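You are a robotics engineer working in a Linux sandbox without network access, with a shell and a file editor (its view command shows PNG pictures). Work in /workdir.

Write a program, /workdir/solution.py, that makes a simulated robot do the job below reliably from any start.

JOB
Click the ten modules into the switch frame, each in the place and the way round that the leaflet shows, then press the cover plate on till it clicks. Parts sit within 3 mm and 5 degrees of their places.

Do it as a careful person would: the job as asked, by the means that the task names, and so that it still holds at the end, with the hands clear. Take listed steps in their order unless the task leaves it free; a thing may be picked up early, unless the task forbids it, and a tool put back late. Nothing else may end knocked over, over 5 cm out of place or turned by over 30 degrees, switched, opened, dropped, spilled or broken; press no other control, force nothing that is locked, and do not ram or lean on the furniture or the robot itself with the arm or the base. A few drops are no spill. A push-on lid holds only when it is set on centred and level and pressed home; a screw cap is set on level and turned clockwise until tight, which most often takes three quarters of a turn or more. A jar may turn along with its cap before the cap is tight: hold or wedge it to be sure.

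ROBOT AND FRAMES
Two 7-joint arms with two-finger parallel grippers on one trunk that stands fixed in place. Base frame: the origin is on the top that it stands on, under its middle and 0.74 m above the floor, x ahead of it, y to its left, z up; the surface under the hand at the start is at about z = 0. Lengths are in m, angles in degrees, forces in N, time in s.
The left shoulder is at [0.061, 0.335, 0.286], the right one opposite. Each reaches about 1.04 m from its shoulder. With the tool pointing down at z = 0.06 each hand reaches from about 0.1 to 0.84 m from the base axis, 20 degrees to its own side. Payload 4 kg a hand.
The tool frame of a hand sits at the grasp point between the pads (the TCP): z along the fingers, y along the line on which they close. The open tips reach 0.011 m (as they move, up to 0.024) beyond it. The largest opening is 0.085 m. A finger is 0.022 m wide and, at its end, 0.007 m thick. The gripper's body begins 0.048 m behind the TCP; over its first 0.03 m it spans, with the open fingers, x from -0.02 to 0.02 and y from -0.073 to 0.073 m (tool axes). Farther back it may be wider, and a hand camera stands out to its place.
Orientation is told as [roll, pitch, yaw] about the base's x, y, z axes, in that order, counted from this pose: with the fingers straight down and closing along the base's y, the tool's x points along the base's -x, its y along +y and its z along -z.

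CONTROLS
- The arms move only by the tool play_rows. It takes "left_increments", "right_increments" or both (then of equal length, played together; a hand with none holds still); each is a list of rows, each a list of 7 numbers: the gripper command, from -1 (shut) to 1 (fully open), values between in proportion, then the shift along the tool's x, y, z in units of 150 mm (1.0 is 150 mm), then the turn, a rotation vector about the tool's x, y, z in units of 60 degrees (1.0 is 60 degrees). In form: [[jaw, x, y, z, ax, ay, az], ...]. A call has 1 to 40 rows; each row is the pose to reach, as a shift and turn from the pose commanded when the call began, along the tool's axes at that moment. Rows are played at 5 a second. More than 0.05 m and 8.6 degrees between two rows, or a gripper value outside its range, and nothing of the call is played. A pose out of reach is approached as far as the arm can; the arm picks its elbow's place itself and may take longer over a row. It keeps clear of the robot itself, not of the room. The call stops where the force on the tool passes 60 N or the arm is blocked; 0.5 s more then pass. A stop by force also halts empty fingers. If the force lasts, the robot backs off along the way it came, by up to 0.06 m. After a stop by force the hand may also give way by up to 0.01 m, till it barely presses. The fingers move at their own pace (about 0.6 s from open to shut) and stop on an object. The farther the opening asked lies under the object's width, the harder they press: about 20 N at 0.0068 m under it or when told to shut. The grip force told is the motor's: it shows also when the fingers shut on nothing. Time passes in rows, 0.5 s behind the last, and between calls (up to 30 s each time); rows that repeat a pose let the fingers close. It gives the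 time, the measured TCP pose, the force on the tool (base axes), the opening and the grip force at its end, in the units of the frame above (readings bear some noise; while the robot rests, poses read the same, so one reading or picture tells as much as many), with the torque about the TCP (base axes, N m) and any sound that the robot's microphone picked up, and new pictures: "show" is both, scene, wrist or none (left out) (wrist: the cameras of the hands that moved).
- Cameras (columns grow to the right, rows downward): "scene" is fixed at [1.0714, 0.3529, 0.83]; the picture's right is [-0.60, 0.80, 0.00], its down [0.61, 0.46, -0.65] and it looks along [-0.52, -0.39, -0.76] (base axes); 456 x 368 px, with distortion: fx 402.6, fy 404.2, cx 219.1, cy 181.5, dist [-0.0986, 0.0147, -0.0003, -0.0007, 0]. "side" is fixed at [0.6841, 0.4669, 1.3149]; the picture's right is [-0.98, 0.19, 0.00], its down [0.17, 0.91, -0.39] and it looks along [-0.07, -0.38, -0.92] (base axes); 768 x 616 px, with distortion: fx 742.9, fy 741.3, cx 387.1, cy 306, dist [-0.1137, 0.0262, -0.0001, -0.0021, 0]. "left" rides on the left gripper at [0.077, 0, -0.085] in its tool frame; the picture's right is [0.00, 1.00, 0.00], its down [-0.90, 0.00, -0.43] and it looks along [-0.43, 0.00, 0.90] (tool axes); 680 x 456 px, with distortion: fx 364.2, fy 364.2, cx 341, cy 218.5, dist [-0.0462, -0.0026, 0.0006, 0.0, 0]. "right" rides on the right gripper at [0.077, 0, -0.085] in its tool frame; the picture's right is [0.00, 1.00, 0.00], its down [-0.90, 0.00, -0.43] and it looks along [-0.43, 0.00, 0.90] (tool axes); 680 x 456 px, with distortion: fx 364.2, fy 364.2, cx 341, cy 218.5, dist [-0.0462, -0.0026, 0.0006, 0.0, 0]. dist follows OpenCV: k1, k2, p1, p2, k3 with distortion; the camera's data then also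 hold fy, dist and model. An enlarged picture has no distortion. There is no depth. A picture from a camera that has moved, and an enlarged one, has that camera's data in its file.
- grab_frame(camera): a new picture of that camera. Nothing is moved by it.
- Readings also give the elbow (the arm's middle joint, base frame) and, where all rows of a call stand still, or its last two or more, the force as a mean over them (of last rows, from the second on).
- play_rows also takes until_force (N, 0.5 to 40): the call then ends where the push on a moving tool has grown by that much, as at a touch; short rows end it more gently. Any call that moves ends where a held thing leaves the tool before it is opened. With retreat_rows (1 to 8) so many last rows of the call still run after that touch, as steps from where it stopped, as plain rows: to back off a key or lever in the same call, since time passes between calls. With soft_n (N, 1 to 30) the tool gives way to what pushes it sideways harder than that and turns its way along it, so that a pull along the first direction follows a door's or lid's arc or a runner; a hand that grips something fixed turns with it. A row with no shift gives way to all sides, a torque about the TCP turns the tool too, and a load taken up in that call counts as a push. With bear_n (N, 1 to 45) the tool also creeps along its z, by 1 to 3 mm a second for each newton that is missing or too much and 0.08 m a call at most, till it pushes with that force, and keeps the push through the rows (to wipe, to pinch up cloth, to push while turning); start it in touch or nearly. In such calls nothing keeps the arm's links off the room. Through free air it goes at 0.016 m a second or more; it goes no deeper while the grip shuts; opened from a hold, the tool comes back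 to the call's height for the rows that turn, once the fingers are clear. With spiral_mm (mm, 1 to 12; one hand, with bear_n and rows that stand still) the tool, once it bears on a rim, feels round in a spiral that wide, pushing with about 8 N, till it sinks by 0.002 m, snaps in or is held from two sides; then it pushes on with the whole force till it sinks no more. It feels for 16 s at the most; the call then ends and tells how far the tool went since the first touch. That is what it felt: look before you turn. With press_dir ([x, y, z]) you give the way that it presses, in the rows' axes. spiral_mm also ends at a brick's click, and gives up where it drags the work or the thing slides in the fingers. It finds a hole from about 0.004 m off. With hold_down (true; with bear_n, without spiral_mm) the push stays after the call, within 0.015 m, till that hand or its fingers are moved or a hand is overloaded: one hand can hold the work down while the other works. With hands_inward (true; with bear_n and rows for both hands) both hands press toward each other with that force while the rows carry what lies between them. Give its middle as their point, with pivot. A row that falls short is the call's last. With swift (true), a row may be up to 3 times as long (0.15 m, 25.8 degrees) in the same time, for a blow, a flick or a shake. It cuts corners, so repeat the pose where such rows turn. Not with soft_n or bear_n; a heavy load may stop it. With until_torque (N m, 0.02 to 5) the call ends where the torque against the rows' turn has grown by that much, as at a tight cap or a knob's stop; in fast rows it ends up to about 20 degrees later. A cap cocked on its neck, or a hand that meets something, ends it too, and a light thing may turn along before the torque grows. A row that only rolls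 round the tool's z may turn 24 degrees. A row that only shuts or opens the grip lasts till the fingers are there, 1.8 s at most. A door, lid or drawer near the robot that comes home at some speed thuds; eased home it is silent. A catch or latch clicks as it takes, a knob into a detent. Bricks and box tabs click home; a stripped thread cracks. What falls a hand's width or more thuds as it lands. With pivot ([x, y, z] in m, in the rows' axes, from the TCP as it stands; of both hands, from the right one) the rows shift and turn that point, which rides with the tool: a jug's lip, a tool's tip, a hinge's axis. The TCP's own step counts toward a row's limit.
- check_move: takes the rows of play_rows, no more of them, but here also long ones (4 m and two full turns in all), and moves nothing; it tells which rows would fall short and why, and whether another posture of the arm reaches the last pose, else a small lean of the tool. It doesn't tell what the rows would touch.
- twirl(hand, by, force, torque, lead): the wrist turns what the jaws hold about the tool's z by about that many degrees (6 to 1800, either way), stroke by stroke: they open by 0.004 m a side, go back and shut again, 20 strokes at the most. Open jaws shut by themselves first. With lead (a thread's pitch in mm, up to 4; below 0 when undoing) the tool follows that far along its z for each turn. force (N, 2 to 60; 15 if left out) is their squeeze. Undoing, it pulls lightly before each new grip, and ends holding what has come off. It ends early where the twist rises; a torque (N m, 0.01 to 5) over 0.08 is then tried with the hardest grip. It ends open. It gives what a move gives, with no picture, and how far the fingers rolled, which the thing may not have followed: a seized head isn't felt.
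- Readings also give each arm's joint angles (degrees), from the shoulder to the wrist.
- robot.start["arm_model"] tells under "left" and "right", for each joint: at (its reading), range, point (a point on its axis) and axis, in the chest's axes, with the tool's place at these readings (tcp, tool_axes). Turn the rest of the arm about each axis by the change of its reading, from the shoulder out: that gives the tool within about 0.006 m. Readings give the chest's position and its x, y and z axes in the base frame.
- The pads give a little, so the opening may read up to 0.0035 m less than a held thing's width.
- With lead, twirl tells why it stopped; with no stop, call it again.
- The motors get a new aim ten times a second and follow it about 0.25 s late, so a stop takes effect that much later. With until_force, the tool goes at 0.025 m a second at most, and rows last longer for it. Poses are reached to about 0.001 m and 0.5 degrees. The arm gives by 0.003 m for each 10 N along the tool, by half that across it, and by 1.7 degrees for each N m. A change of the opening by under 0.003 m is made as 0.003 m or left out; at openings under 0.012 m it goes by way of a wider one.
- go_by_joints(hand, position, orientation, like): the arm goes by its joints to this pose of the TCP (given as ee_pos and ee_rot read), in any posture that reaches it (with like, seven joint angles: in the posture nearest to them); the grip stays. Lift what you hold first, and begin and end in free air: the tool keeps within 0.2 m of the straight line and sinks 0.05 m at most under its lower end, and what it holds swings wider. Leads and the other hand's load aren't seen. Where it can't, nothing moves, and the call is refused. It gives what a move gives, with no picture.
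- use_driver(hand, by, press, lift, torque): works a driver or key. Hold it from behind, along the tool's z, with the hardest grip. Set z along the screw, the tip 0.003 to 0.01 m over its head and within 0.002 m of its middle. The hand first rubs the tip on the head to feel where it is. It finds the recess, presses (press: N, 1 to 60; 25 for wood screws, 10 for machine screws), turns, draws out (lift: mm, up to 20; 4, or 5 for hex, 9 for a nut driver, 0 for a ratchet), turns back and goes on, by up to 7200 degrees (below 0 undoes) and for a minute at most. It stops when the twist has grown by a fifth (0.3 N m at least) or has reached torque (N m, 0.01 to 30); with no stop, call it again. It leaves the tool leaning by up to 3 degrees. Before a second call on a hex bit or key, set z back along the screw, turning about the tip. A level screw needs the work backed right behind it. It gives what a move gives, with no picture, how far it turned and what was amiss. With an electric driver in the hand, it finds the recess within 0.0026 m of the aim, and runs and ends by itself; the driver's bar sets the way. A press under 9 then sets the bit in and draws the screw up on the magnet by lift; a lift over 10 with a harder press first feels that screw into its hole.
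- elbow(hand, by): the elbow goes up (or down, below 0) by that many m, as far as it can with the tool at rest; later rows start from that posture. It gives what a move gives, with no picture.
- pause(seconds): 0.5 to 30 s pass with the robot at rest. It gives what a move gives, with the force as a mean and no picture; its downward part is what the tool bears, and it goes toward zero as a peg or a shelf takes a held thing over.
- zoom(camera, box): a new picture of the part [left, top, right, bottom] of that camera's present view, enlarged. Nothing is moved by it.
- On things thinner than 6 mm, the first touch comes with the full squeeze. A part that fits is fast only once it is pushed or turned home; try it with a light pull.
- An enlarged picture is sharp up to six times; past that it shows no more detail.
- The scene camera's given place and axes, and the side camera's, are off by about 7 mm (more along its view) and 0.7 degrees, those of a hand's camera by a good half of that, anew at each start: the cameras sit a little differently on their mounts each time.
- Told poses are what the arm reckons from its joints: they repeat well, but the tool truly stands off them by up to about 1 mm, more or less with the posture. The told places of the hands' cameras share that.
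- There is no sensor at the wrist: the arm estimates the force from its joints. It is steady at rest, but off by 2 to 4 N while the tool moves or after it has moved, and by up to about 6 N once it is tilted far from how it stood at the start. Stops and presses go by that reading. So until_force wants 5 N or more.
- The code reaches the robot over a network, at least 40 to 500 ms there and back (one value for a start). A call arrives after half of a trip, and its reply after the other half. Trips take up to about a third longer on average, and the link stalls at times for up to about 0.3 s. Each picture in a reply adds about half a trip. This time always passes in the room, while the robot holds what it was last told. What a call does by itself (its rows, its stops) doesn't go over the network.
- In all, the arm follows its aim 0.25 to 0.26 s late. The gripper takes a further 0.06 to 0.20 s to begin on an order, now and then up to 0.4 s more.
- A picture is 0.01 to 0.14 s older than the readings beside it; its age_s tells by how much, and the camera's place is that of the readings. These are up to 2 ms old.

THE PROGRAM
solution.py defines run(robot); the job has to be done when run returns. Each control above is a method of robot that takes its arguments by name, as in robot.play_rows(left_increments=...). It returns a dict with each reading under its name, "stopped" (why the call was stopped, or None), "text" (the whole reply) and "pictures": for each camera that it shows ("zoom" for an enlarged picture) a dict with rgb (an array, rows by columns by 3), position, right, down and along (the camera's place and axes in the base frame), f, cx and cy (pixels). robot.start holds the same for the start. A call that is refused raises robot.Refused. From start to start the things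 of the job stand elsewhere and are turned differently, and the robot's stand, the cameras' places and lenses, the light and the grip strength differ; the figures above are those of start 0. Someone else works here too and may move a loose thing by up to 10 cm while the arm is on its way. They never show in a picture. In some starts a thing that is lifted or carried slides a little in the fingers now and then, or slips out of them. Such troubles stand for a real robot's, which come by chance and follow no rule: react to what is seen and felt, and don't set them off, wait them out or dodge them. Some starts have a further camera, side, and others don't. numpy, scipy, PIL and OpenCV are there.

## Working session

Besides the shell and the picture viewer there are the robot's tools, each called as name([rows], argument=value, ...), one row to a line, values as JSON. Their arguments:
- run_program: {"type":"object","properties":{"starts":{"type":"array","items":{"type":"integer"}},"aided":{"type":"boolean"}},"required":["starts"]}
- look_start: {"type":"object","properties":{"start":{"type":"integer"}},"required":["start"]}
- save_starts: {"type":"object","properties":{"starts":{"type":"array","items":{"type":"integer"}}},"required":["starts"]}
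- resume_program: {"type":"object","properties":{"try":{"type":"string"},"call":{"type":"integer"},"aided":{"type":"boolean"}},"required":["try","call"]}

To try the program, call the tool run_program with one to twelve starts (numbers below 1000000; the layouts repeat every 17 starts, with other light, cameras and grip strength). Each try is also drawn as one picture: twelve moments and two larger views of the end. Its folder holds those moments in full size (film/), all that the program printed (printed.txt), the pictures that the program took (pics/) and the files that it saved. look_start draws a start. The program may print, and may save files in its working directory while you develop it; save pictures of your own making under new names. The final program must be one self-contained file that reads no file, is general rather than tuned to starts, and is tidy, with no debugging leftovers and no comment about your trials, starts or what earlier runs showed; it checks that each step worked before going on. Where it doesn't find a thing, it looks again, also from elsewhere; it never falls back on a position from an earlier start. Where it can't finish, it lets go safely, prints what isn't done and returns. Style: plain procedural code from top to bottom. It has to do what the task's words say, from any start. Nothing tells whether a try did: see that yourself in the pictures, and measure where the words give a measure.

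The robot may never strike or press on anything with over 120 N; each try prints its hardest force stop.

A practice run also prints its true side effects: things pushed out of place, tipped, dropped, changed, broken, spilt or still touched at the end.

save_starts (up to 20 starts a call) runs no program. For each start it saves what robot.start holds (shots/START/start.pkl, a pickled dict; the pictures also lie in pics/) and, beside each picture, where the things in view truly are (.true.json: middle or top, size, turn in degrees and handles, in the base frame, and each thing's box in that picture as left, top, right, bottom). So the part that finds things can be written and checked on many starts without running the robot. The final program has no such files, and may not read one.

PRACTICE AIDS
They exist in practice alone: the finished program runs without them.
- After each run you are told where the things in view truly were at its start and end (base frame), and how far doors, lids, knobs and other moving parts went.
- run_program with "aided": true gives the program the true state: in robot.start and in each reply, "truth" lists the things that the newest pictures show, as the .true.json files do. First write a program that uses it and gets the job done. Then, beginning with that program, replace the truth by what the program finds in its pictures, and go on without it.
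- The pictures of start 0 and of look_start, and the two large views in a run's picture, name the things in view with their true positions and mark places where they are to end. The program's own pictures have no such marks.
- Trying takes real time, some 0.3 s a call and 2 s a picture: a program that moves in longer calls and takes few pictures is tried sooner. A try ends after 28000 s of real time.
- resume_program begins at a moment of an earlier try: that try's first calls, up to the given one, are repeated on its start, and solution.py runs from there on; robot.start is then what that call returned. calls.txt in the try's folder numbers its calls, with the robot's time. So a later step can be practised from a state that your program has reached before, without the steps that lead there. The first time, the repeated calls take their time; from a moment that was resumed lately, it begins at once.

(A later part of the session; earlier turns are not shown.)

```bash
cd /workdir && cat src/62_survey* src/75_fit*
```

```text
# ---------------------------------------------------------------- the survey

def cells_in(blocks, margin=0):
    """The map cells under these blocks or within the margin of them."""
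    mask = np.zeros(CELLS.shape[:2], np.uint8)
    for corners in block_corners(grown(blocks, margin)):
        indices = ((corners[:, :2] - CELLS[0, 0]) / CELL).round().astype(np.int32)
        cv2.fillConvexPoly(mask, cv2.convexHull(np.ascontiguousarray(indices[:, ::-1])), 1)
    return mask > 0


def work_area():
    """The cells of the bench that a hand can reach."""
    taken = [block(world.wall, (-2, -0.03, 0), (2, 1, 0)),
             block(world.leaflet, (-LEAFLET_WIDTH / 2, 0, 0), (LEAFLET_WIDTH / 2, LEAFLET_DEPTH, 0))]
    taken += [beam(a, b, radius) for a, b, radius in stand() if a[2] == 0]
    in_reach = np.any([cells_near(arm.shoulder, 0.98) for arm in world.arms.values()], 0) & (CELLS[..., 0] > 0)
    return (cv2.erode(np.uint8(world.bench), np.ones((15, 15))) > 0) & in_reach & ~cells_in(taken, 0.008)


def survey(focus):
    """Takes wide views from above, first round the focus, until all the work area has been seen.

    After each one it yields the views so far and the cells that they have seen steeply.
    """
    unseen, views = work_area(), []
    seen = np.zeros_like(unseen)
    nearness = np.exp(-np.linalg.norm(CELLS - focus[:2], axis=2) / 0.25)
    while unseen.sum() > 100:
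        crowd = cv2.GaussianBlur(np.float32(unseen), (0, 0), 0.08 / CELL) * unseen * nearness
        aim = cells_at(0).reshape(-1, 3)[crowd.argmax()]
        unseen &= ~cells_near(aim, 0.08)
        try:
            view = wide_view(bring_camera(aim, 0.45))
        except Setback:
            continue
        camera = eye(view)[:3, 3]
        open_pixels = view.open & ~silhouette(view, block_corners(furniture()))
        seen |= cells_near(camera, camera[2]) & (sample(open_pixels, project(view, cells_at(0))) > 0.99)
        unseen = opened(unseen & ~seen & ~cells_in(furniture()), 4)
        views.append(view)
        yield views, seen


def find_flat_part(view, shape, guess, radius):
    """The pose of the frame or cover near a rough guess, or None."""
    T = guess
    for heights, yaws, within, cell in (([0], range(-90, 90, 2), radius, 2), (range(-9, 10, 2), (-1, 0, 1), 0.008, 1)):
        guesses = [(shape, T @ flat_pose(0, 0, height * MM, yaw)) for height, yaw in grid(heights, yaws)]
        _, T = search([view], guesses, shift_grid(within, cell * MM), cell * MM)[0]
    T, match = fit([view], shape, T, leeway((3, 3, 3), (1, 1, 2)), reaches=(2, 1.5, 1, 0.7, 0.4))
    return T if support(match) > 0.7 and match.visible.sum() > 60 else None


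def levelled(T, height):
    return flat_pose(T[0, 3], T[1, 3], height, heading(T[:, 0]))


def calibrate(hand):
    """Looks at the frame from several sides, and finds how the camera sits on the hand and where the frame is."""
    views, seen, guess = [], [], world.frame
    inward = heading(guess[:3, 3] - world.arms[hand].shoulder)
    for distance, lean, side in ((0.36, 13, 0), (0.24, 25, 90), (0.22, 45, 0), (0.24, 25, -90), (0.24, 13, 180)):
        wanted = turn(Z, inward + side) @ turn(Y, -lean) @ -Z
        try:
            bring_camera(guess[:3, 3], distance, [hand], (lean, lean - 13, lean + 13), inward + side + np.arange(-40, 41, 10),
                         wish=lambda along: 3 * np.linalg.norm(along - wanted))
        except Setback:
            continue
        view = close_view(hand, guess[:3, 3], 0.12)
        T = find_flat_part(view, FRAME, guess, 0.04)
        if T is not None:
            views.append(view)
            seen.append(T)
            guess = levelled(T, FRAME_HEIGHT)
    if len(views) < 3:
        raise Setback("the frame was not seen well enough")
    frame_freedom, mount_freedom = leeway((20, 20, 0.1), (0, 0, 5)), leeway((4, 4, 4), (0.7, 0.7, 0.7))

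    def residuals(x):
        frame, error = nudged(guess, frame_freedom @ x[:6]), nudged(pose(), mount_freedom @ x[6:])
        return np.concatenate([misfit(view, FRAME, frame, match, view.told @ error) / (2 * MM) for view, match in sights] + [x])

    for _ in range(2):
        sights = [(view, match_edges(view, FRAME, T, 0.5 * MM)) for view, T in zip(views, seen)]
        x = least_squares(residuals, np.zeros(12)).x
        world.mount_errors[hand] = nudged(pose(), mount_freedom @ x[6:])
        world.frame = nudged(guess, frame_freedom @ x[:6])
        seen = [fit([view], FRAME, world.frame, leeway((1, 1, 1), (0.2, 0.2, 0.3)), reaches=(1.5, 1, 0.6))[0] for view in views]
    return views


def with_label_in_front(frame, views):
    """The frame's pose turned so that its label, a pale strip on the board, lies toward -y."""
    pale = []
    for side in (-1, 1):
        points = apply(frame, grid(np.arange(-45, 46, 3), side * np.arange(74, 81, 2), [(BOARD_HEIGHT - FRAME_HEIGHT) / MM]) * MM)
        flags = []
        for view in views:
            pixels = [project(view, points)]
            visible = (sample(view.open, pixels)[0] > 0.99) & ~hidden(points, eye(view)[:3, 3], FRAME, frame)
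            flags += list(sample(wood_pixels(view), pixels)[0][visible] < 0.5)
        pale.append(np.mean(flags) if flags else 0)
    if abs(pale[0] - pale[1]) < 0.2:
        raise Setback("the frame's label was not found")
    return frame if pale[0] > pale[1] else frame @ HALF_TURN


def find_frame():
    """Finds the frame, and on it how the hands' cameras sit."""
    for views, _ in survey(apply(world.leaflet, -0.25 * Y)):
        guess = rough_frame(views)
        if guess is not None:
            try:
                world.frame = guess
                hand = working_hand()
                close_views = calibrate(hand) + calibrate(other_hand(hand))
                world.frame = with_label_in_front(world.frame, close_views)
                return
            except Setback:
                world.frame = None
    raise Setback("the frame was not found")


def blobs(views, seen):
    """What stands on the seen cells of the bench beside the known things, as blocks."""
    _, solid = bench_map(views, 0.012, grown(big_things() + all_part_blocks(), 3 * MM))
    solid = opened(solid & seen & work_area() & ~cells_in(furniture()), 3)
    count, labels = cv2.connectedComponents(np.uint8(solid))
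    found = []
    for label in range(1, count):
        middle, size, yaw = cv2.minAreaRect(np.float32(CELLS[labels == label]))
        if np.sum(labels == label) >= 20:
            half = np.array(size) / 2 + CELL
            found.append(block(flat_pose(*middle, 0, yaw), (*-half, 0), (*half, 0.04)))
    return found


def judge(view, shape, T, match):
    """How well a part at T explains the picture: edges all round it and no wood inside; then, wood outside."""
    mask = silhouette(view, [apply(T, corners) for corners in shape.solids])
    sides = [sample(mask, [match.pixels + side * 0.8 * MM * match.scale * match.normals])[0] > 0.5 for side in (-1, 1)]
    rim = match.visible & (sides[0] != sides[1])
    round_it = np.mean(np.minimum(match.weights[rim] / 0.6, 1)) if rim.sum() > 12 else 0
    depth = cv2.distanceTransform(mask, cv2.DIST_L2, 3) - cv2.distanceTransform(1 - mask, cv2.DIST_L2, 3)
    depth, wood = depth / match.scale / MM, wood_pixels(view)
    brightness = view.rgb[..., 1] / world.wood_colours[view.camera][1]
    inside = share(wood & (brightness > 0.42) & (brightness < 1.5), (depth > 1) & (view.open > 0))
    outside = share(wood, (depth < -1) & (depth > -4) & (view.open > 0))
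    return round_it - min(2 * inside, 0.3), 0.5 * outside + 0.3 * support(match)


def find_module(view, point, radius=0.025):
    """The module that lies within the radius of this point of the bench, or None."""
    guesses = [(shape, flat_pose(*point[:2], 0, yaw) @ rest_pose(shape, way)) for shape, way in product(MODULE, WAYS)
               for yaw in range(0, 180 if way in ("upright", "face") else 360, 8)]
    covers = big_things()
    tried, choices = [], []
    for shape, T in search([view], guesses, shift_grid(radius, MM), 1.2 * MM, lambda view: 1 - silhouette(view, block_corners(covers))):
        if len(tried) < 16 and not any(shape is other_shape and apart(T, other)[1] < 20 for other_shape, other in tried):
            tried.append((shape, T))
            T, match = fit([view], shape, T, leeway((3, 3, 0.5), (0.2, 0.2, 5)), screens=stacked(covers))
            module = make_part(shape, T)
            usual = module.way == "upright" or (module.way == "side" and not module.double)
            choices.append((sum(judge(view, shape, T, match)) + 0.1 * usual, module))
    score, module = max(choices, key=first)
    return module if score > 1.4 and not cells_in(leaflet_blocks())[cells_near(middle_of(module), CELL)].any() else None


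def face_choices(view, module):
    """How badly each kind of face fits the module each way round, the best first: error, kind and pose."""
    light = WOOD / world.wood_colours[view.camera]
    choices = []
    for kind, patches in FACES.items():
        if (kind in DOUBLE_KINDS) != module.double:
            continue
        points = (np.array([patch[:3] for patch in patches]) + grid(*[(-1, -0.5, 0, 0.5, 1)] * 2, [0])[:, None]) * MM
        for yaw in range(0, 180 if kind == "blank" else 360, 90 if module.double else 180):
            T = module.pose @ pose(axes=turn(Z, yaw))
            pixels = project(view, apply(T, points))
            errors = np.log((sample(view.rgb, pixels) * light + 15) / (np.array([patch[3] for patch in patches]) + 15))
            errors -= 0.6 * errors.mean(1, keepdims=True)
            choices.append((np.sqrt(np.mean(errors ** 2, axis=(1, 2))).min(), kind, T))
    return sorted(choices, key=first)


def read_face(view, module):
    """The kind of an upright module and its pose with y toward the top of its face, or None if that is unclear."""
    best, second = face_choices(view, module)[:2]
    return best[1:] if best[0] < 0.22 and best[0] < 0.7 * second[0] else None


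def sees(hand, point, spare=None, lean=37):
    """Whether the hand's camera, where it is now, has a steep and open view of the point. Spare is the part there."""
    camera = world.cameras[hand]
    T = tool(hand) @ camera.mount
    local, ray = apply(np.linalg.inv(T), point), T[:3, 3] - point
    pixel = local[:2] / local[2] * camera.f + camera.centre
    line = np.linspace([*point + 0.05 * ray / np.linalg.norm(ray), 0.025], [*point + 0.9 * ray, 0.01], 12)
    return (local[2] > 0 and ray[2] > np.cos(np.radians(lean)) * np.linalg.norm(ray) and np.all(pixel > 60)
            and pixel[0] < camera.size[0] - 60 and pixel[1] < camera.centre[1] + 30 and clearance(line, obstacles(hand, spare)) > 0)


def missing_shapes():
    counts = [sum(module.shape is shape for module in world.modules) for shape in MODULE]
    return [shape for shape, count, wanted in zip(MODULE, counts, (8, 2)) if count < wanted]


def note_module(module):
    """Keeps a module that has been found, in place of a loose one that was thought to lie there."""
    same = [other for other in world.modules if np.linalg.norm(middle_of(module) - middle_of(other)) < 0.018]
    world.clutter = [thing for thing in world.clutter if not cells_in([thing])[cells_near(middle_of(module), 0.01)].any()]
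    if not any(other.slot for other in same):
        world.modules = [other for other in world.modules if all(other is not each for each in same)] + [module]


def find_modules(views, seen, examined):
    """Looks closely at each unknown thing in these views that is not yet among the examined places.

    What is no module counts as clutter.
    """
    elsewhere = [thing for thing in world.clutter if seen[cells_in([thing])].mean() < 0.5]
    while True:
        things = blobs(views, seen)
        world.clutter = elsewhere + things
        points = [T[:3, 3] * [1, 1, 0.6] for T, half in things if half.max() < 0.07 and troubles_at(T[:3, 3]) < 3]
        points = [point for point in points if all(np.linalg.norm(point - other) > 0.01 for other in examined)]
        if not points or not missing_shapes():
            return
        hand = working_hand()
        point = max(points, key=lambda point: sees(hand, point))
        examined.append(point)
        if not sees(hand, point):
            hand = bring_camera(point, 0.4)
        module = find_module(close_view(hand, point, 0.055), point)
        if module and np.linalg.norm(middle_of(module) - point) > 0.018:
            module = find_module(close_view(hand, middle_of(module), 0.055), middle_of(module))
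        if module:
            note_module(module)


# ---------------------------------------------------------------- putting the modules into the frame

HOVER = FLANGE_LOW + 0.016  # this far above its seat a module clears its neighbours


def seat(frame, slot):
    """The pose of a part that is home in this slot; the cover's slot is the front."""
    if slot == "front":
        return frame @ pose(COVER_THICKNESS * Z)
    return frame @ pose(np.array([SLOT_X[slot[1]], ROW_Y[slot[0]], 0]) * MM - FLANGE_LOW * Z)


def kind_for(slot):
    return LEAFLET_ROWS[slot[0]][slot[1]]


def open_slots():
    return [slot for slot in SLOTS if all(module.slot != slot for module in world.modules)]


def plan_fit(module, slot):
    """The pick and the posture over the slot for an upright module, or None. The pads stay above the flange's foot."""
    all_grips = list(grips(module, holds(module)[0], range(-24, 25, 8), module.pose[2, 3] + FLANGE_LOW + 1.5 * MM))
    choices = []
    for pick in pick_choices(module, all_grips):
        T = seat(world.frame, slot) @ pick.pose
        posture, cost = reach_cost(pick.hand, T, shifted(T, STAND_OFF * Z), pick.blocks, pick.posture, least_bend=30)
        if cost < np.inf and clearance(placed(T, body_balls(pick.gap)), pick.blocks) > 0.008:
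            choices.append((pick.cost + cost + abs(pick.tilt) / 8, pick, posture))
    return min(choices, key=first)[1:] if choices else None


def frame_as_seen(hand):
    """The frame's pose in a picture taken from where the hand is, so that the errors of the arm cancel out."""
    view = close_view(hand, world.frame[:3, 3], 0.13)
    shape = frame_shape([module.slot for module in world.modules])
    loose = [each for part in parts() if part.slot not in SLOTS for each in solid_blocks(part)]
    frame, match = fit([view], shape, world.frame, leeway((2, 2, 1.5), (0.4, 0.4, 0.5)), reaches=(2.5, 2, 1.5, 1, 0.7, 0.4),
                       screens=stacked(grown(loose, MM) + leaflet_blocks()))
    return frame if support(match) > 0.6 and match.visible.sum() > 30 else world.frame


def enter_slot(slot):
    """Lowers the load into the slot, as far as it goes without force."""
    load = world.load
    for _ in range(3):
        slide_exactly(load.hand, shifted(seat(world.frame, slot), HOVER * Z) @ np.linalg.inv(load.held))
        planned = load.held
        if not measure_load() or apart(load.held, planned)[1] > 12 or apart(load.held, planned)[0] > 8 * MM:
            raise Setback("the module has slid in the fingers")
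        T = seat(frame_as_seen(load.hand), slot) @ np.linalg.inv(load.held)
        slide_exactly(load.hand, shifted(T, HOVER * Z))
        height = lower(load.hand, shifted(T, 1.5 * MM * Z))
        follow_load()
        if height < 8 * MM:
            return
        rise(load.hand, HOVER - height)
    raise Setback("the module does not enter its slot")


def fit_module(module, slot, pick, posture):
    pick_up(module, pick)
    carry(seat(world.frame, slot), posture)
    clicks = world.clicks
    enter_slot(slot)
    let_go(pick.hand, 0.008)
    module.slot, module.pose, module.clicked = slot, seat(world.frame, slot), world.clicks > clicks
    rise(pick.hand, STAND_OFF)
    check_seat(pick.hand, module)


def check_seat(hand, part):
    """Makes sure by a look that the part lies in its slot, the right way round, and returns its seat as seen."""
    target = seat(frame_as_seen(hand), part.slot)
    view = close_view(hand, middle_of(part), part.shape.radius + 0.02)
    T, match = fit([view], part.shape, shifted(target, 2 * MM * Z), leeway((1, 1, 2), (1, 1, 1)), screens=screens_for(part))
    right = support(match) > 0.6
    if part is not world.cover:
        kind, T = read_face(view, make_part(part.shape, T)) or (None, T)
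        right = right if kind is None else kind == part.kind
    if not right or apart(T, target)[0] > 5.5 * MM or apart(T, target)[1] > 3:
        forget(part)
        raise Setback(f"the {part.kind} does not lie in its place")
    return target


def plan_press(point):
    """The hand, its pose with the shut fingertips on this point of the frame's front, and its posture before."""
    choices = []
    for hand in HANDS:
        blocks = obstacles(hand)
        for yaw, tilt in grid((0, 180), range(-24, 25, 8)):
            T = tips_on(point, world.frame[:3, :3] @ turn(Z, yaw) @ turn(Y, tilt) @ DOWN)
            posture, cost = reach_cost(hand, T, shifted(T, STAND_OFF * Z), blocks, joints(hand), least_bend=35)
            if clearance(placed(T, body_balls(0)), blocks) > 0.008:
                choices.append((cost + abs(tilt) / 8 + 2 * (hand in world.parked), hand, T, posture))
    return cheapest(choices, "no hand can press there")[1:]


def click_in(part):
    """Presses on the middle of the part with shut fingers, harder and harder, until it clicks."""
    top = 0 if part is world.cover else KNOBS.get(part.kind, (0, 0, 31))[2] * MM
    hand, T, posture = plan_press(apply(part.pose, top * Z))
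    take_turn(hand)
    travel(hand, shifted(T, STAND_OFF * Z), posture)
    T = shifted(T, (check_seat(hand, part) - part.pose)[:3, 3])
    slide(hand, shifted(T, 0.015 * Z), gap=0)
    clicks = world.clicks
    if lower(hand, shifted(T, -2 * MM * Z)) < 10 * MM:
        for force in (25, 35, 45):
            if world.clicks == clicks:
                slide(hand, rest=9, bear_n=force, press_dir=(-tool(hand)[2, :3]).tolist())
        part.full_presses += 1
    part.clicked = world.clicks > clicks or part.full_presses > 2
    rise(hand, STAND_OFF + T[2, 3] - tool(hand)[2, 3])


def work_on(module, slots):
    """Takes the module one step further: upright, known, into one of these slots."""
    if module.way != "upright" or not lies_flat(module):
        move_module(module)
    elif module.kind is None:
        identify(module)
    else:
        slot = next(slot for slot in slots if kind_for(slot) == module.kind)
        plan = plan_fit(module, slot)
        if plan:
            fit_module(module, slot, *plan)
        else:
            move_module(module)
```

```bash
cd /workdir && cat src/70_handle*
```

```text
# ---------------------------------------------------------------- picking parts up and setting them down

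STAND_OFF = 0.06  # from here the hand looks at what it is about to take, and here it arrives with what it brings
PAD_HALF_WIDTH = 11 * MM


def holds(part):
    """The ways to hold a part as it lies, the best first: the closing axis, and a box as its middle and half sizes."""
    if part.shape is COVER:
        return [(Y, np.array([x, 0, -4]) * MM, np.array([25, 13.1, 4]) * MM) for x in (0, -27, 27, -45, 45)]
    wider = WIDER * part.double
    flange, body = ((0, 0, 26.5), (11 + wider, 22.3, 4.5)), ((0, 0, 11), (9.3 + wider, 19, 11))
    whole = (0, 0, 16.5), (9.3 + wider, 19, 16.5 + 2.5 * part.double)
    ways = {"upright": ((Y, flange), (X, flange)), "side": ((Y, flange), (Z, whole)),
            "end": ((X, flange), (Z, whole)), "face": ((Y, body), (X, body))}
    central = [(axis, *np.multiply(box, MM)) for axis, box in ways[part.way]]
    shifts = [(7 + wider) * MM * X if axis is Y else 14 * MM * Y for axis, _, _ in central]
    return central + [(axis, middle + side * shift, half - shift) for (axis, middle, half), shift in zip(central, shifts)
                      for side in (-1, 1)]


def grips(part, hold, tilts, floor=3.5 * MM):
    """Grips for one hold, tilted about its closing axis, with the fingertips as deep as the floor's height allows.

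    A grip has the tool's pose in the part's frame, the width held, its tilt, and the distances by which it may stop short.
    """
    axis, point, half = hold
    closing, middle, width = part.pose[:3, :3] @ axis, apply(part.pose, point), 2 * half @ axis
    level = np.cross(closing, -Z) / np.linalg.norm(closing[:2])
    pad = grid(np.arange(-10.5, 11), [0], np.arange(-24.5, 0)) * MM + tip_depth(width) * Z  # a point for each square mm
    for tilt, flip in grid(tilts, (0, 180)):
        axes = np.c_[level, closing, np.cross(level, closing)] @ turn(Z, flip) @ turn(Y, tilt)
        corner = middle[2] - PAD_HALF_WIDTH * abs(axes[2, 0])
        depth = min((floor - corner) / axes[2, 2], 6 * MM)
        T = np.linalg.inv(part.pose) @ pose(middle + axes[:, 2] * (depth - tip_depth(width)), axes)
        shortfalls = [less for less in np.arange(0, 0.02, 2 * MM)
                      if np.all(np.abs(apply(backed_off(T, less), pad) - point) < half, 1).sum() > (80 if less else 40)]
        yield SimpleNamespace(pose=T, width=width, tilt=tilt, shortfalls=shortfalls)


def backed_off(T, distance=STAND_OFF):
    return T @ pose((0, 0, -distance))


def reach_cost(hand, T, before, blocks, near, least_bend=0):
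    """The posture for the pose before T, and the cost of going there from near and on to T."""
    posture, cost = best_posture(hand, T, blocks, near)
    if cost == np.inf or posture[3] < least_bend:
        return None, np.inf
    outset, more = best_posture(hand, before, blocks, posture)
    if more == np.inf or np.abs(outset - posture).max() > 35:
        return None, np.inf
    return outset, cost + more / 2


def body_balls(gap):
    """The hand without its fingers."""
    balls = hand_balls(gap)
    return balls[balls[:, 3] > 0.01]


def finger_room(T, width, blocks):
    """The opening to use round a thing of this width at T, and a cost that grows as the room for the hand shrinks."""
    poses = np.array([backed_off(T, distance) for distance in (0, 0.012, 0.03, STAND_OFF)] + [shifted(T, 0.03 * Z)])
    if clearance(placed(T, hand_balls(width)), blocks) > 0.3 * MM:
        for spare, margin, cost in ((0.015, 2 * MM, 0), (0.008, 2 * MM, 2), (0.005, 0.8 * MM, 5)):
            balls = hand_balls(width + spare)
            balls[balls[:, 3] > 0.01, 3] += 0.006
            if clearance(placed(poses, balls), blocks).min() > margin:
                return width + spare, cost
    return None, np.inf


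def pick_choices(part, all_grips):
    """The hands and grips that can take the part, the easiest first."""
    choices = []
    for hand in HANDS:
        blocks = obstacles(hand, part)
        for grip in all_grips:
            for less in grip.shortfalls:
                T = backed_off(part.pose @ grip.pose, less)
                gap, cost = finger_room(T, grip.width, blocks)
                if gap and clearance(placed(T, body_balls(gap)), stacked(part_blocks(part)[:1])) > 0.004:
                    posture, more = reach_cost(hand, T, backed_off(T), blocks, joints(hand))
                    cost += more + less / (2 * MM) + (hand in world.parked) + world.random.uniform(0, 2 * failures(part))
                    choices.append(SimpleNamespace(cost=cost, hand=hand, pose=backed_off(grip.pose, less), width=grip.width,
                                                   tilt=grip.tilt, gap=gap, posture=posture, blocks=blocks))
                    break
    return sorted((choice for choice in choices if choice.cost < np.inf), key=lambda choice: choice.cost)


def free_spots(hand, part, count=10):
    """Bare places on the bench, near the frame and in easy reach of the hand, each with a cost."""
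    things = furniture() + world.clutter + all_part_blocks(spare=part)
    bare = (world.bare | cells_in(part_blocks(part), 0.015)) & work_area() & ~cells_in(things)
    room = cv2.distanceTransform(np.uint8(bare), cv2.DIST_L2, 5) * CELL - part.shape.radius
    reach = np.linalg.norm(CELLS - world.arms[hand].shoulder[:2], axis=2)
    costs = (4 * np.linalg.norm(CELLS - world.frame[:2, 3], axis=2) + 15 * np.maximum(np.abs(reach - 0.48) - 0.08, 0)
             + 40 * np.maximum(0.05 - room, 0) + np.where(room < 0.015, np.inf, 0))
    spots = []
    while len(spots) < count and costs.min() < np.inf:
        spot = CELLS.reshape(-1, 2)[costs.argmin()]
        spots.append((spot, costs.min() + 2 * troubles_at(spot)))
        costs[cells_near(spot, 0.06)] = np.inf
    return spots


def onward_cost(pick, part, T):
    """How hard it would be to go on with the part if it lay at T: to turn it up further, or to lift it upright."""
    lying = make_part(part.shape, T)
    hold, tilts = {"upright": (0, [0]), "face": (1, (-50, 50))}.get(lying.way, (0, (-40, 40)))
    all_grips = [grip for grip in grips(lying, holds(lying)[hold], tilts) if grip.pose[2, 2] < 0 or lying.way == "face"]
    return min(best_posture(pick.hand, T @ grip.pose, pick.blocks, world.parking[pick.hand])[1]
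               + finger_room(T @ grip.pose, grip.width, pick.blocks)[1] for grip in all_grips)


def rest_poses(part, way):
    """The poses in which the part lies this way, but for turns about the vertical."""
    return [rest_pose(part.shape, way) @ flip for flip in (pose(), HALF_TURN)[:1 + (way in ("side", "end"))]]


def set_down_choice(part, pick, way):
    """The cheapest place and turn for setting the part down this way up: cost, its pose there and the posture."""
    choices = []
    for rest in rest_poses(part, way):
        tilt = np.degrees(np.arccos(-(rest @ pick.pose)[2, 2].clip(-1, 1)))
        for (spot, cost), yaw in product(free_spots(pick.hand, part) if tilt < 62 else [], range(0, 360, 30)):
            target = flat_pose(*spot, 0, yaw) @ rest
            T = target @ pick.pose
            cost += finger_room(T, pick.width, pick.blocks)[1] + (tilt / 35) ** 2
            if cost < min(choices, key=first, default=[np.inf])[0]:
                posture, more = reach_cost(pick.hand, T, shifted(T, STAND_OFF * Z), pick.blocks, pick.posture)
                if more < np.inf:
                    choices.append((cost + more + min(onward_cost(pick, part, target), 20), target, posture))
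    return min(choices, key=first, default=(np.inf, None, None))


def plan_move(module):
    """How to bring the module to a better place, upright if it can be: the pick, the pose there and the posture, or None."""
    for way, hold in [*product(WAYS, holds(module)[:2]), *product(WAYS, holds(module)[2:])]:
        all_grips = [grip for grip in grips(module, hold, range(-50, 51, 10))
                     if min((rest @ grip.pose)[2, 2] for rest in rest_poses(module, way)) < -0.47]
        picks = sorted(pick_choices(module, all_grips), key=lambda pick: pick.cost + (pick.tilt / 35) ** 2 * (way == module.way))
        choices = []
        for pick in picks[:8]:
            cost, target, posture = set_down_choice(module, pick, way)
            if cost < np.inf:
                choices.append((pick.cost + (pick.tilt / 35) ** 2 + cost, pick, target, posture))
            if len(choices) == 3:
                break
        if choices:
            return min(choices, key=first)[1:]
    return None


def look_again(hand, part):
    """Corrects the part's pose from a close view, and reads a module's face. A part that is not there is forgotten."""
    shape = part.shape
    view = close_view(hand, middle_of(part), shape.radius + 0.02)
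    freedom = leeway((3, 3, 1), (0.3, 0.3, 4)) if lies_flat(part) else leeway((3, 3, 2), (2, 2, 4))
    turns = [nudged(part.pose, np.radians([0, 0, 0, 0, 0, yaw])) for yaw in np.linspace(-0.36, 0.36, 7) / shape.radius]
    starts = [part.pose, search([view], [(shape, T) for T in turns], shift_grid(0.012, 0.8 * MM), 0.8 * MM)[0][1]]
    fits = [fit([view], shape, T, freedom, screens=screens_for(part)) for T in starts]
    likeness, T = max(((judge(view, shape, T, match)[0], T) for T, match in fits), key=first)
    if likeness < 0.62:
        forget(part)
        raise Setback("a part is not where it was")
    part.pose = T
    if shape is not COVER and part.way == "upright":
        part.kind, part.pose = read_face(view, part) or (part.kind, T)


def identify(module):
    """Reads the face of an upright module."""
    hand = working_hand()
    if failures(module) or not sees(hand, middle_of(module), module):
        hand = bring_camera(middle_of(module), 0.22)
    look_again(hand, module)
    if module.kind is None:
        if failures(module) > 1:
            forget(module)
        raise Setback("a module's face could not be read")


def forget(part):
    world.modules = [other for other in world.modules if other is not part]
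    world.cover = None if part is world.cover else world.cover
    world.lost_at = middle_of(part)


def follow_load():
    """Checks that the fingers still hold their part, and moves its pose along with them."""
    load = world.load
    load.part.pose = tool(load.hand) @ load.held
    if opening(load.hand) < 0.01:
        forget(load.part)
        world.load = None
        raise Setback("the part has slipped out of the fingers")


def pick_up(part, pick):
    """Takes the part and lifts it. It becomes the load, with held as its pose in the tool frame."""
    hand, kind = pick.hand, part.kind
    take_turn(hand)
    slide(hand, gap=pick.gap, rest=0)
    travel(hand, backed_off(part.pose @ pick.pose), pick.posture)
    look_again(hand, part)
    T = part.pose @ pick.pose
    if part.kind != kind or apart(T, tool(hand))[1] > 25 or clearance(placed(T, hand_balls(pick.gap)), pick.blocks) < 0:
        raise Setback("the part cannot be taken as planned")
    slide(hand, backed_off(T, 0.035), rest=1)
    if lower(hand, T) > 1.5 * MM and lower(hand, T) > 3 * MM:
        forget(part)
        raise Setback("the fingers met something")
    slide(hand, gap=0, rest=0)
    if abs(opening(hand) - pick.width) > 5 * MM:
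        forget(part)
        slide(hand, gap=pick.gap, rest=0)
        raise Setback("the part is not between the fingers")
    world.load = SimpleNamespace(hand=hand, part=part, held=np.linalg.inv(tool(hand)) @ part.pose)
    slide(hand, shifted(tool(hand), STAND_OFF * Z), step=0.012, rest=0)
    follow_load()


def carry(target, posture):
    """Brings the load to the stand-off over its target pose."""
    load = world.load
    points = apply(load.held, np.vstack([load.part.shape.corners, load.part.shape.points[::8]]))
    T = shifted(target, STAND_OFF * Z) @ np.linalg.inv(load.held)
    travel(load.hand, T, posture, np.c_[points, np.zeros(len(points))], load.part)
    follow_load()


def measure_load():
    """Finds how the part sits in the fingers, where it can slide and turn. Returns whether that is clear."""
    follow_load()
    load = world.load
    shape, T = load.part.shape, tool(load.hand)
    view = close_view(load.hand, middle_of(load.part), shape.radius + 0.015)
    freedom = leeway((2, 1, 2), (0.7, 4, 0.7), T[:3, :3])
    results = []
    for slips in ([(0, 0, 0)], grid(range(-8, 9, 4), (0, 4, 8), range(-30, 31, 6))):
        for x, z, angle in slips:
            about_pads = pose((x * MM, 0, 0.018 + z * MM), turn(Y, angle)) @ pose((0, 0, -0.018))
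            found, match = fit([view], shape, T @ about_pads @ load.held, freedom, reaches=(2, 1.4, 1, 0.6, 0.4))
            results.append((judge(view, shape, found, match)[0] + support(match), found))
        score, found = max(results, key=first)
        if score > 1.7:
            break
    if score > 1.2:
        load.part.pose, load.held = found, np.linalg.inv(T) @ found
    return score > 1.2


def let_go(hand, spare):
    """Opens the fingers by this much."""
    world.load = None
    slide(hand, gap=min(opening(hand) + spare, FULL_OPENING), rest=0)


def set_down(target, posture):
    """Carries the load to its target pose on the bench and leaves it there."""
    load = world.load
    carry(target, posture)
    measure_load()
    T = target @ np.linalg.inv(load.held)
    slide(load.hand, shifted(T, 0.045 * Z), rest=1)
    height = lower(load.hand, shifted(T, -MM * Z), force=8)
    follow_load()
    if height > 8 * MM:
        world.bare &= ~cells_near(target[:3, 3], 0.04)
        raise Setback("the place for the part is taken")
    load.part.pose = shifted(target, (tool(load.hand) - T)[:3, 3] * [1, 1, 0])
    load.part.way = way_of(target)
    let_go(load.hand, 0.015)
    slide(load.hand, backed_off(tool(load.hand)), step=0.012, rest=1)


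def tips_on(point, axes):
    """The tool pose with these axes that sets the lowest edge of the shut fingertips on the point."""
    low_side = -np.sign(axes[2, 0].round(2)) * axes[:, 0]
    return pose(point - axes[:, 2] * tip_depth(0) - low_side * [5 * MM, 5 * MM, PAD_HALF_WIDTH], axes)


def plan_drag(module):
    """How to draw the module toward more room: the hand, its pose on the module, its posture before, and the shift."""
    points = apply(module.pose, module.shape.corners)
    top = np.append(middle_of(module)[:2], points[:, 2].max())
    things = stacked(furniture() + room_blocks()[1:] + all_part_blocks(module) + world.clutter)
    balls = np.c_[points, np.zeros(len(points))]
    choices = []
    for direction in range(0, 360, 30):
        for length in range(10, 70, 10):
            shift = turn(Z, direction) @ X * length * MM
            if clearance(placed(pose(shift), balls), things) < min(clearance(balls, things), 0) - 2 * MM:
                break
            room = min(clearance(np.append(top + shift + 0.015 * Z, 0)[None], things), 0.06) + length * MM / 5
            reach = min(np.linalg.norm((top + shift - arm.shoulder)[:2]) for arm in world.arms.values())
            choices.append((max(reach, 0.8) - room + world.random.uniform(0, 0.01 * failures(module)), shift))
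    shift = cheapest(choices, "the module is wedged in")[1]
    choices = []
    for hand in HANDS:
        blocks = obstacles(hand, module)
        for yaw, tilt in grid(range(0, 360, 20), range(-60, 61, 15)):
            T = tips_on(top, turn(Z, yaw) @ turn(Y, tilt) @ DOWN)
            if clearance(placed(np.array([T, shifted(T, shift), backed_off(T)]), hand_balls(0)), blocks).min() > 2 * MM:
                posture, cost = reach_cost(hand, T, backed_off(T), blocks, joints(hand))
                choices.append((cost + abs(tilt) / 15, hand, T, posture))
    return *cheapest(choices, "no hand can get at the module")[1:], shift


def drag(module):
    """Sets the shut fingertips on a module that no grip can take, and draws it toward more room."""
    hand, T, posture, shift = plan_drag(module)
    take_turn(hand)
    slide(hand, gap=0, rest=0)
    travel(hand, backed_off(T), posture)
    forget(module)
    slide(hand, backed_off(T, 0.02), rest=1)
    if lower(hand, backed_off(T, -4 * MM), force=6) < 0.01:
        slide(hand, shifted(tool(hand), shift), step=0.003, bear_n=7, press_dir=(-tool(hand)[2, :3]).tolist())
    slide(hand, backed_off(tool(hand)), step=0.012, rest=1)


def move_module(module):
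    """Sets the module down at a free place, upright if that can be done in one go."""
    plan = plan_move(module)
    if plan is None:
        world.troubles.append(middle_of(module))
        return drag(module)
    pick, target, posture = plan
    if way_of(target) == module.way:
        world.troubles.append(middle_of(module))
    pick_up(module, pick)
    set_down(target, posture)


def put_back():
    """Sets the load down at a free place, upright if it can be."""
    load = world.load
    rise(load.hand, max(0.1 - middle_of(load.part)[2], 0))
    measure_load()
    pick = SimpleNamespace(hand=load.hand, pose=np.linalg.inv(load.held), width=opening(load.hand),
                           posture=joints(load.hand), blocks=obstacles(load.hand, load.part))
    for way in WAYS:
        cost, target, posture = set_down_choice(load.part, pick, way)
        if cost < np.inf:
            return set_down(target, posture)
    raise Setback("there is no place for the part")
```

```bash
cd /workdir && cat src/78* src/80* src/90*
```

```text
# ---------------------------------------------------------------- looking for parts, wherever they have got to

def views_round(points, radius):
    """For each of these places, which lie close together, enlarged pictures from three sides."""
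    views, sides = [], []
    for _ in range(3):
        hand = bring_camera(np.mean(points, 0), 0.2 + radius, leans=(13, 25, 38), wish=lambda along: (
            10 * abs(along[2] + 0.9) + sum(15 * max(0.7 - np.linalg.norm(along - side), 0) for side in sides)))
        views.append([close_view(hand, point, radius) for point in points])
        sides.append(eye(views[-1][0])[:3, 2])
    return list(zip(*views))


def edge_score(views, shape, T, screens):
    """The share of the shape's visible edges that these pictures show."""
    matches = [match_edges(view, shape, T, 0.7 * MM, screens) for view in views]
    return sum(np.minimum(match.weights / 0.6, 1).sum() for match in matches) / max(sum(match.visible.sum() for match in matches), 80)


def find_cover(views):
    """Looks closely at the cover if these views show it. It may lie askew on something."""
    guess = rough_cover(views)
    if guess is None:
        return
    hand = bring_camera(guess[:3, 3], 0.33, leans=(13, 25, 38, 50))
    T = find_flat_part(close_view(hand, guess[:3, 3], 0.14), COVER, guess, 0.04)
    if T is None:
        views = views_round([guess[:3, 3]], 0.16)[0]
        guesses = [(COVER, levelled(guess, height * MM) @ pose(axes=turn(Z, yaw) @ turn(X, roll) @ turn(Y, pitch)))
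                   for height, yaw, roll, pitch in grid(range(8, 81, 12), range(-9, 10, 3), range(-24, 25, 8), range(-24, 25, 8))]
        poses = [fit(views, COVER, T, leeway((5, 5, 10), (6, 6, 4)), reaches=(7, 5, 4, 3, 2, 1.2, 0.7))[0]
                 for _, T in search(views, guesses, shift_grid(0.05, 3 * MM), 3 * MM)[:20]]
        score, T = max(((edge_score(views, COVER, T, screens_for()), T) for T in poses), key=first)
        if score < 0.7:
            return
    world.cover = make_part(COVER, T if apart(T, world.frame)[1] < 90 else T @ HALF_TURN)
    world.battens = world.battens or [block(levelled(T, 0), (-0.054, -0.087, 0), (0.054, 0.087, BATTEN_HEIGHT - 2 * MM))]
    note_seat(world.cover, ["front"])


def note_seat(part, slots):
    """Notes it if the part has fallen right into one of these slots."""
    flips = (pose(), HALF_TURN) if part.kind in ("blank", "cover") else [pose()]
    for slot, flip in product(slots, flips):
        distance, angle = apart(part.pose @ flip, seat(world.frame, slot))
        if distance < 5.5 * MM and angle < 3:
            part.slot, part.pose = slot, seat(world.frame, slot)


def edge_worth(view):
    """How much an edge at each pixel tells of an unknown thing: less where a known thing has one."""
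    worth = np.ones(view.open.shape, np.float32)
    frame = frame_shape([module.slot for module in world.modules])
    for shape, T, part in [(frame, world.frame, None)] + [(part.shape, part.pose, part) for part in parts()]:
        match = match_edges(view, shape, T, MM, screens_for(part))
        ends = project(view, apply(T, shape.points[:, None] + np.array([[-3], [3]]) * MM * shape.tangents[:, None]))
        cv2.polylines(worth, list(ends[match.visible].round().astype(np.int32)), False, 0.4, int(2.4 * MM * match.scale) + 1)
    return worth


def room_round(shape, T):
    """How far a module at T is from all that is known, or (below zero) how deep it is in it."""
    bars = [block(world.frame, ring(-12, *bar)[2], ring(0, *bar)[0]) for bar in FRAME_BARS]
    blocks = room_blocks()[:1] + leaflet_blocks() + bars + [board_block()] + [each for part in parts() for each in solid_blocks(part)]
    points = apply(T, np.vstack([shape.corners, shape.points, shape.middle]))
    return clearance(np.c_[points, np.zeros(len(points))], stacked(blocks))


def slot_guesses(point):
    """Poses of a module that has fallen straight or cocked into an open slot near the point."""
    seats = [seat(world.frame, slot) for slot in open_slots()]
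    ways = [pose(2 * MM * Z)] + [pose(0.035 * Z, turn(axis, 25)) @ pose(-0.023 * Z) for axis in (X, -X, Y, -Y)]
    return [T @ way for T, way in product(seats, ways) if np.linalg.norm((T[:3, 3] - point)[:2]) < 0.04]


def stray_near(views, shape, point):
    """The module of this shape that the views show lying anyhow near the point, or None."""
    attitudes = [turn(Z, yaw) @ turn(X, tilt) @ turn(Z, spin) for tilt, yaw in grid(range(0, 181, 15), range(0, 360, 15))
                 for spin in np.linspace(0, 180, 1 + int(11.5 * np.sin(np.radians(tilt))), endpoint=False)]
    guesses = search(views, [(shape, pose(point - axes @ shape.middle, axes)) for axes in attitudes],
                     shift_grid(0.026, 2 * MM, np.arange(-0.044, 0.04, 0.003)), 1.8 * MM, edge_worth)
    poses, screens, best = [T for _, T in guesses[:40]] + slot_guesses(point), screens_for(), []
    for _ in range(4):
        poses = [fit(views, shape, T, leeway((3, 3, 3), (8, 8, 8)), (3, 2, 1.4, 1, 0.6), screens)[0] for T in poses]
        best += [(edge_score(views, shape, T, screens), T) for T in poses if -3 * MM < room_round(shape, T) < 0.02]
        best = sorted((each for each in best if each[0] > 0.6), key=first)[-3:]
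        poses = [nudged(T @ pose(shape.middle), world.random.normal(0, [2 * MM] * 3 + [0.2] * 3)) @ pose(-shape.middle)
                 for _, T in best * 5]
    return make_part(shape, best[-1][1]) if best and best[-1][0] > 0.76 else None


def find_strays(focus):
    """Looks for the missing modules on and beside all that stands on the bench, first near the focus."""
    foot = block(world.leaflet, (-LEAFLET_WIDTH / 2, -0.01, 0), (LEAFLET_WIDTH / 2, -0.01, 0))
    things = [board_block(), foot] + world.battens + world.clutter + (solid_blocks(world.cover) if world.cover else [])
    lattice = np.s_[world.random.integers(12)::12, world.random.integers(12)::12]
    points = sorted(cells_at(0.055)[lattice][(cells_in(things, 0.035) & work_area())[lattice]],
                    key=lambda point: np.linalg.norm(point - focus))
    while points and missing_shapes():
        near = [point for point in points if np.linalg.norm(point - points[0]) < 0.07]
        points = [point for point in points if np.linalg.norm(point - near[0]) >= 0.07]
        try:
            sights = views_round(near, 0.072)
        except Setback:
            continue
        for point, views in zip(near, sights):
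            for module in filter(None, (stray_near(views, shape, point) for shape in missing_shapes())):
                note_module(module)
                if module.way == "upright":
                    module.kind, module.pose = read_face(views[0], module) or (None, module.pose)
                    note_seat(module, [slot for slot in open_slots() if kind_for(slot) == module.kind])


def find_parts(focus):
    """Surveys the bench, first round the focus, until the cover and all ten modules are known."""
    examined = []
    for views, seen in survey(focus):
        correct_leaflet(views)
        bare = bench_map(views, 0.012)[0]
        world.bare = np.where(seen, bare, world.bare)
        world.modules = [module for module in world.modules
                         if not (lies_flat(module) and (seen & bare)[cells_near(middle_of(module), 2 * CELL)].all())]
        try:
            if world.cover is None:
                find_cover(views)
            find_modules(views, seen, examined)
        except Setback:
            continue
        if world.cover and not missing_shapes():
            return
    find_strays(focus)


# ---------------------------------------------------------------- putting the cover on

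COVER_RELEASE = 4 * MM  # how far the fingers open to let the cover go


def release_pose(target, held):
    """The tool pose over the cover's target at which the fingers, in its windows, just clear the modules."""
    T, blocks = target @ np.linalg.inv(held), stacked([each for module in world.modules for each in part_blocks(module)])
    poses = np.array([shifted(T, lift * MM * Z) for lift in range(10, 40)])
    rooms = [clearance(placed(poses, hand_balls(COVER_BAR + spare)), blocks) for spare in (0, COVER_RELEASE)]
    return poses[np.argmax(np.min(rooms, 0) > MM)]


def plan_cover():
    """How to take the cover by its middle bar and bring it over the frame: the pick, its target and the posture."""
    cover = world.cover
    choices = []
    for hold in holds(cover):
        underside = apply(cover.pose, hold[1])[2] - COVER_THICKNESS / 2
        all_grips = list(grips(cover, hold, range(-55, 56, 5), max(underside + 0.7 * MM, 2 * MM)))
        for pick, flip in product(pick_choices(cover, all_grips), (pose(), HALF_TURN)):
            target = seat(world.frame, "front") @ flip
            T = release_pose(target, np.linalg.inv(pick.pose))
            posture, cost = reach_cost(pick.hand, T, shifted(target, STAND_OFF * Z) @ pick.pose, pick.blocks, pick.posture)
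            drop = (T - target @ pick.pose)[2, 3]
            sight = (T @ world.cameras[pick.hand].mount)[:3, 2]
            cost += (pick.tilt / 22) ** 2 + 6 * sight[2] + drop / (4 * MM) + abs(hold[1][0]) / 0.015 + 20 * (flip is HALF_TURN)
            choices.append((pick.cost + cost, pick, target, posture))
    return cheapest(choices, "no hand can bring the cover to the frame")[1:]


def fit_cover():
    """Holds the cover just over the modules, lines it up and lets it down round them."""
    cover = world.cover
    pick, target, posture = plan_cover()
    hand = pick.hand
    pick_up(cover, pick)
    carry(target, posture)
    for height in (0.03, 0.012):
        if not measure_load():
            raise Setback("the cover has slid in the fingers")
        slide_exactly(hand, shifted(release_pose(target, world.load.held), height * Z))
    measure_load()
    T = release_pose(target, world.load.held)
    slide_exactly(hand, frame_as_seen(hand) @ np.linalg.inv(world.frame) @ T, step=0.005)
    follow_load()
    let_go(hand, COVER_RELEASE)
    cover.slot, cover.pose = "front", seat(world.frame, "front")
    rise(hand, STAND_OFF)
    check_seat(hand, cover)


# ---------------------------------------------------------------- the job

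def set_up(robot):
    """Fills the world from the robot's start, and returns the start's pictures as views."""
    start = robot.start
    vars(world).update(
        robot=robot, now=dict(start), random=np.random.default_rng(1), parked=set(), cameras={}, mount_errors={},
        arms={hand: read_arm(start["arm_model"][hand], start["chest position"]) for hand in HANDS},
        gaps=dict.fromkeys(HANDS, FULL_OPENING), wood={}, wood_counts={}, wood_colours={}, clicks=0, load=None,
        parking={}, bare=np.zeros(CELLS.shape[:2], bool), lost_at=None, leaflet=None, wall=None, bench=None, frame=None,
        cover=None, battens=[], modules=[], clutter=[], troubles=[])
    views = [make_view(camera, picture) for camera, picture in start["pictures"].items()]
    for view in views:
        learn_wood(view)
        if view.camera in HANDS:
            world.cameras[view.camera] = SimpleNamespace(mount=np.linalg.inv(tool(view.camera)) @ view.told,
                                                         f=view.f, centre=view.centre, size=view.open.shape[::-1])
    return views


def look_round(views):
    """Finds the leaflet and the wall, if need be in further views with the hands turned where they are."""
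    for yaw in (40, -80, 40):
        try:
            return find_leaflet(views)
        except Setback:
            for hand in HANDS:
                slide(hand, nudged(tool(hand), np.array([0, 0, 0.02, 0, 0, np.radians(yaw)])))
                views.append(wide_view(hand))
    return find_leaflet(views)


def recover():
    """After a setback: empties the working hand and draws it back into free air."""
    hand = working_hand()
    for _ in range(3):
        try:
            if world.load:
                follow_load()
                put_back()
            elif clearance(placed(tool(hand), hand_balls(opening(hand))), obstacles(hand)) < 0.015:
                rise(hand, STAND_OFF)
            return
        except Setback:
            continue
    if world.load:
        lower(hand, shifted(tool(hand), -middle_of(world.load.part)[2] * Z), force=8)
        forget(world.load.part)
        let_go(hand, 0.008)
        rise(hand, STAND_OFF)


def next_step():
    """One step of the job: the top row, the bottom row, then the cover, each part clicked home before the next."""
    slots = [slot for slot in open_slots() if slot[0] == open_slots()[0][0]]
    useful = [module for module in world.modules if module.slot is None and module.kind in [None, *map(kind_for, slots)]]
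    unclicked = [part for part in parts() if part.slot and not part.clicked]
    if world.lost_at is not None:
        focus, world.lost_at = world.lost_at, None
        find_parts(focus)
    elif not (unclicked or (useful if slots else world.cover)):
        world.modules = [module for module in world.modules if module.slot]
        find_parts(world.frame[:3, 3])
    else:
        place = tool(working_hand())[:3, 3]
        part = min(unclicked or (useful if slots else [world.cover]),
                   key=lambda each: failures(each) - 0.5 * (each.way == "upright") - 0.3 * each.double
                   + np.linalg.norm(middle_of(each) - place))
        place = middle_of(part)
        try:
            if unclicked:
                click_in(part)
            elif slots:
                work_on(part, slots)
            else:
                fit_cover()
        except Setback:
            world.troubles.append(place)
            if part.slot is None and troubles_at(place) % 5 == 0:
                forget(part)
            raise


def still_to_do():
    done = [part.slot for part in parts() if part.clicked]
    return ([f"the {kind_for(slot)} in row {slot[0] + 1}, place {slot[1] + 1}" for slot in SLOTS if slot not in done]
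            + ["the cover plate"] * ("front" not in done))


def run(robot):
    try:
        look_round(set_up(robot))
        world.parking = {hand: parking_posture(hand) for hand in HANDS}
        find_frame()
        for _ in range(110):
            try:
                if still_to_do():
                    next_step()
            except Setback:
                recover()
        park(working_hand())
    except Setback as setback:
        print(f"Stopped: {setback}.")
    if still_to_do():
        print("Not clicked in:", "; ".join(still_to_do()))
```

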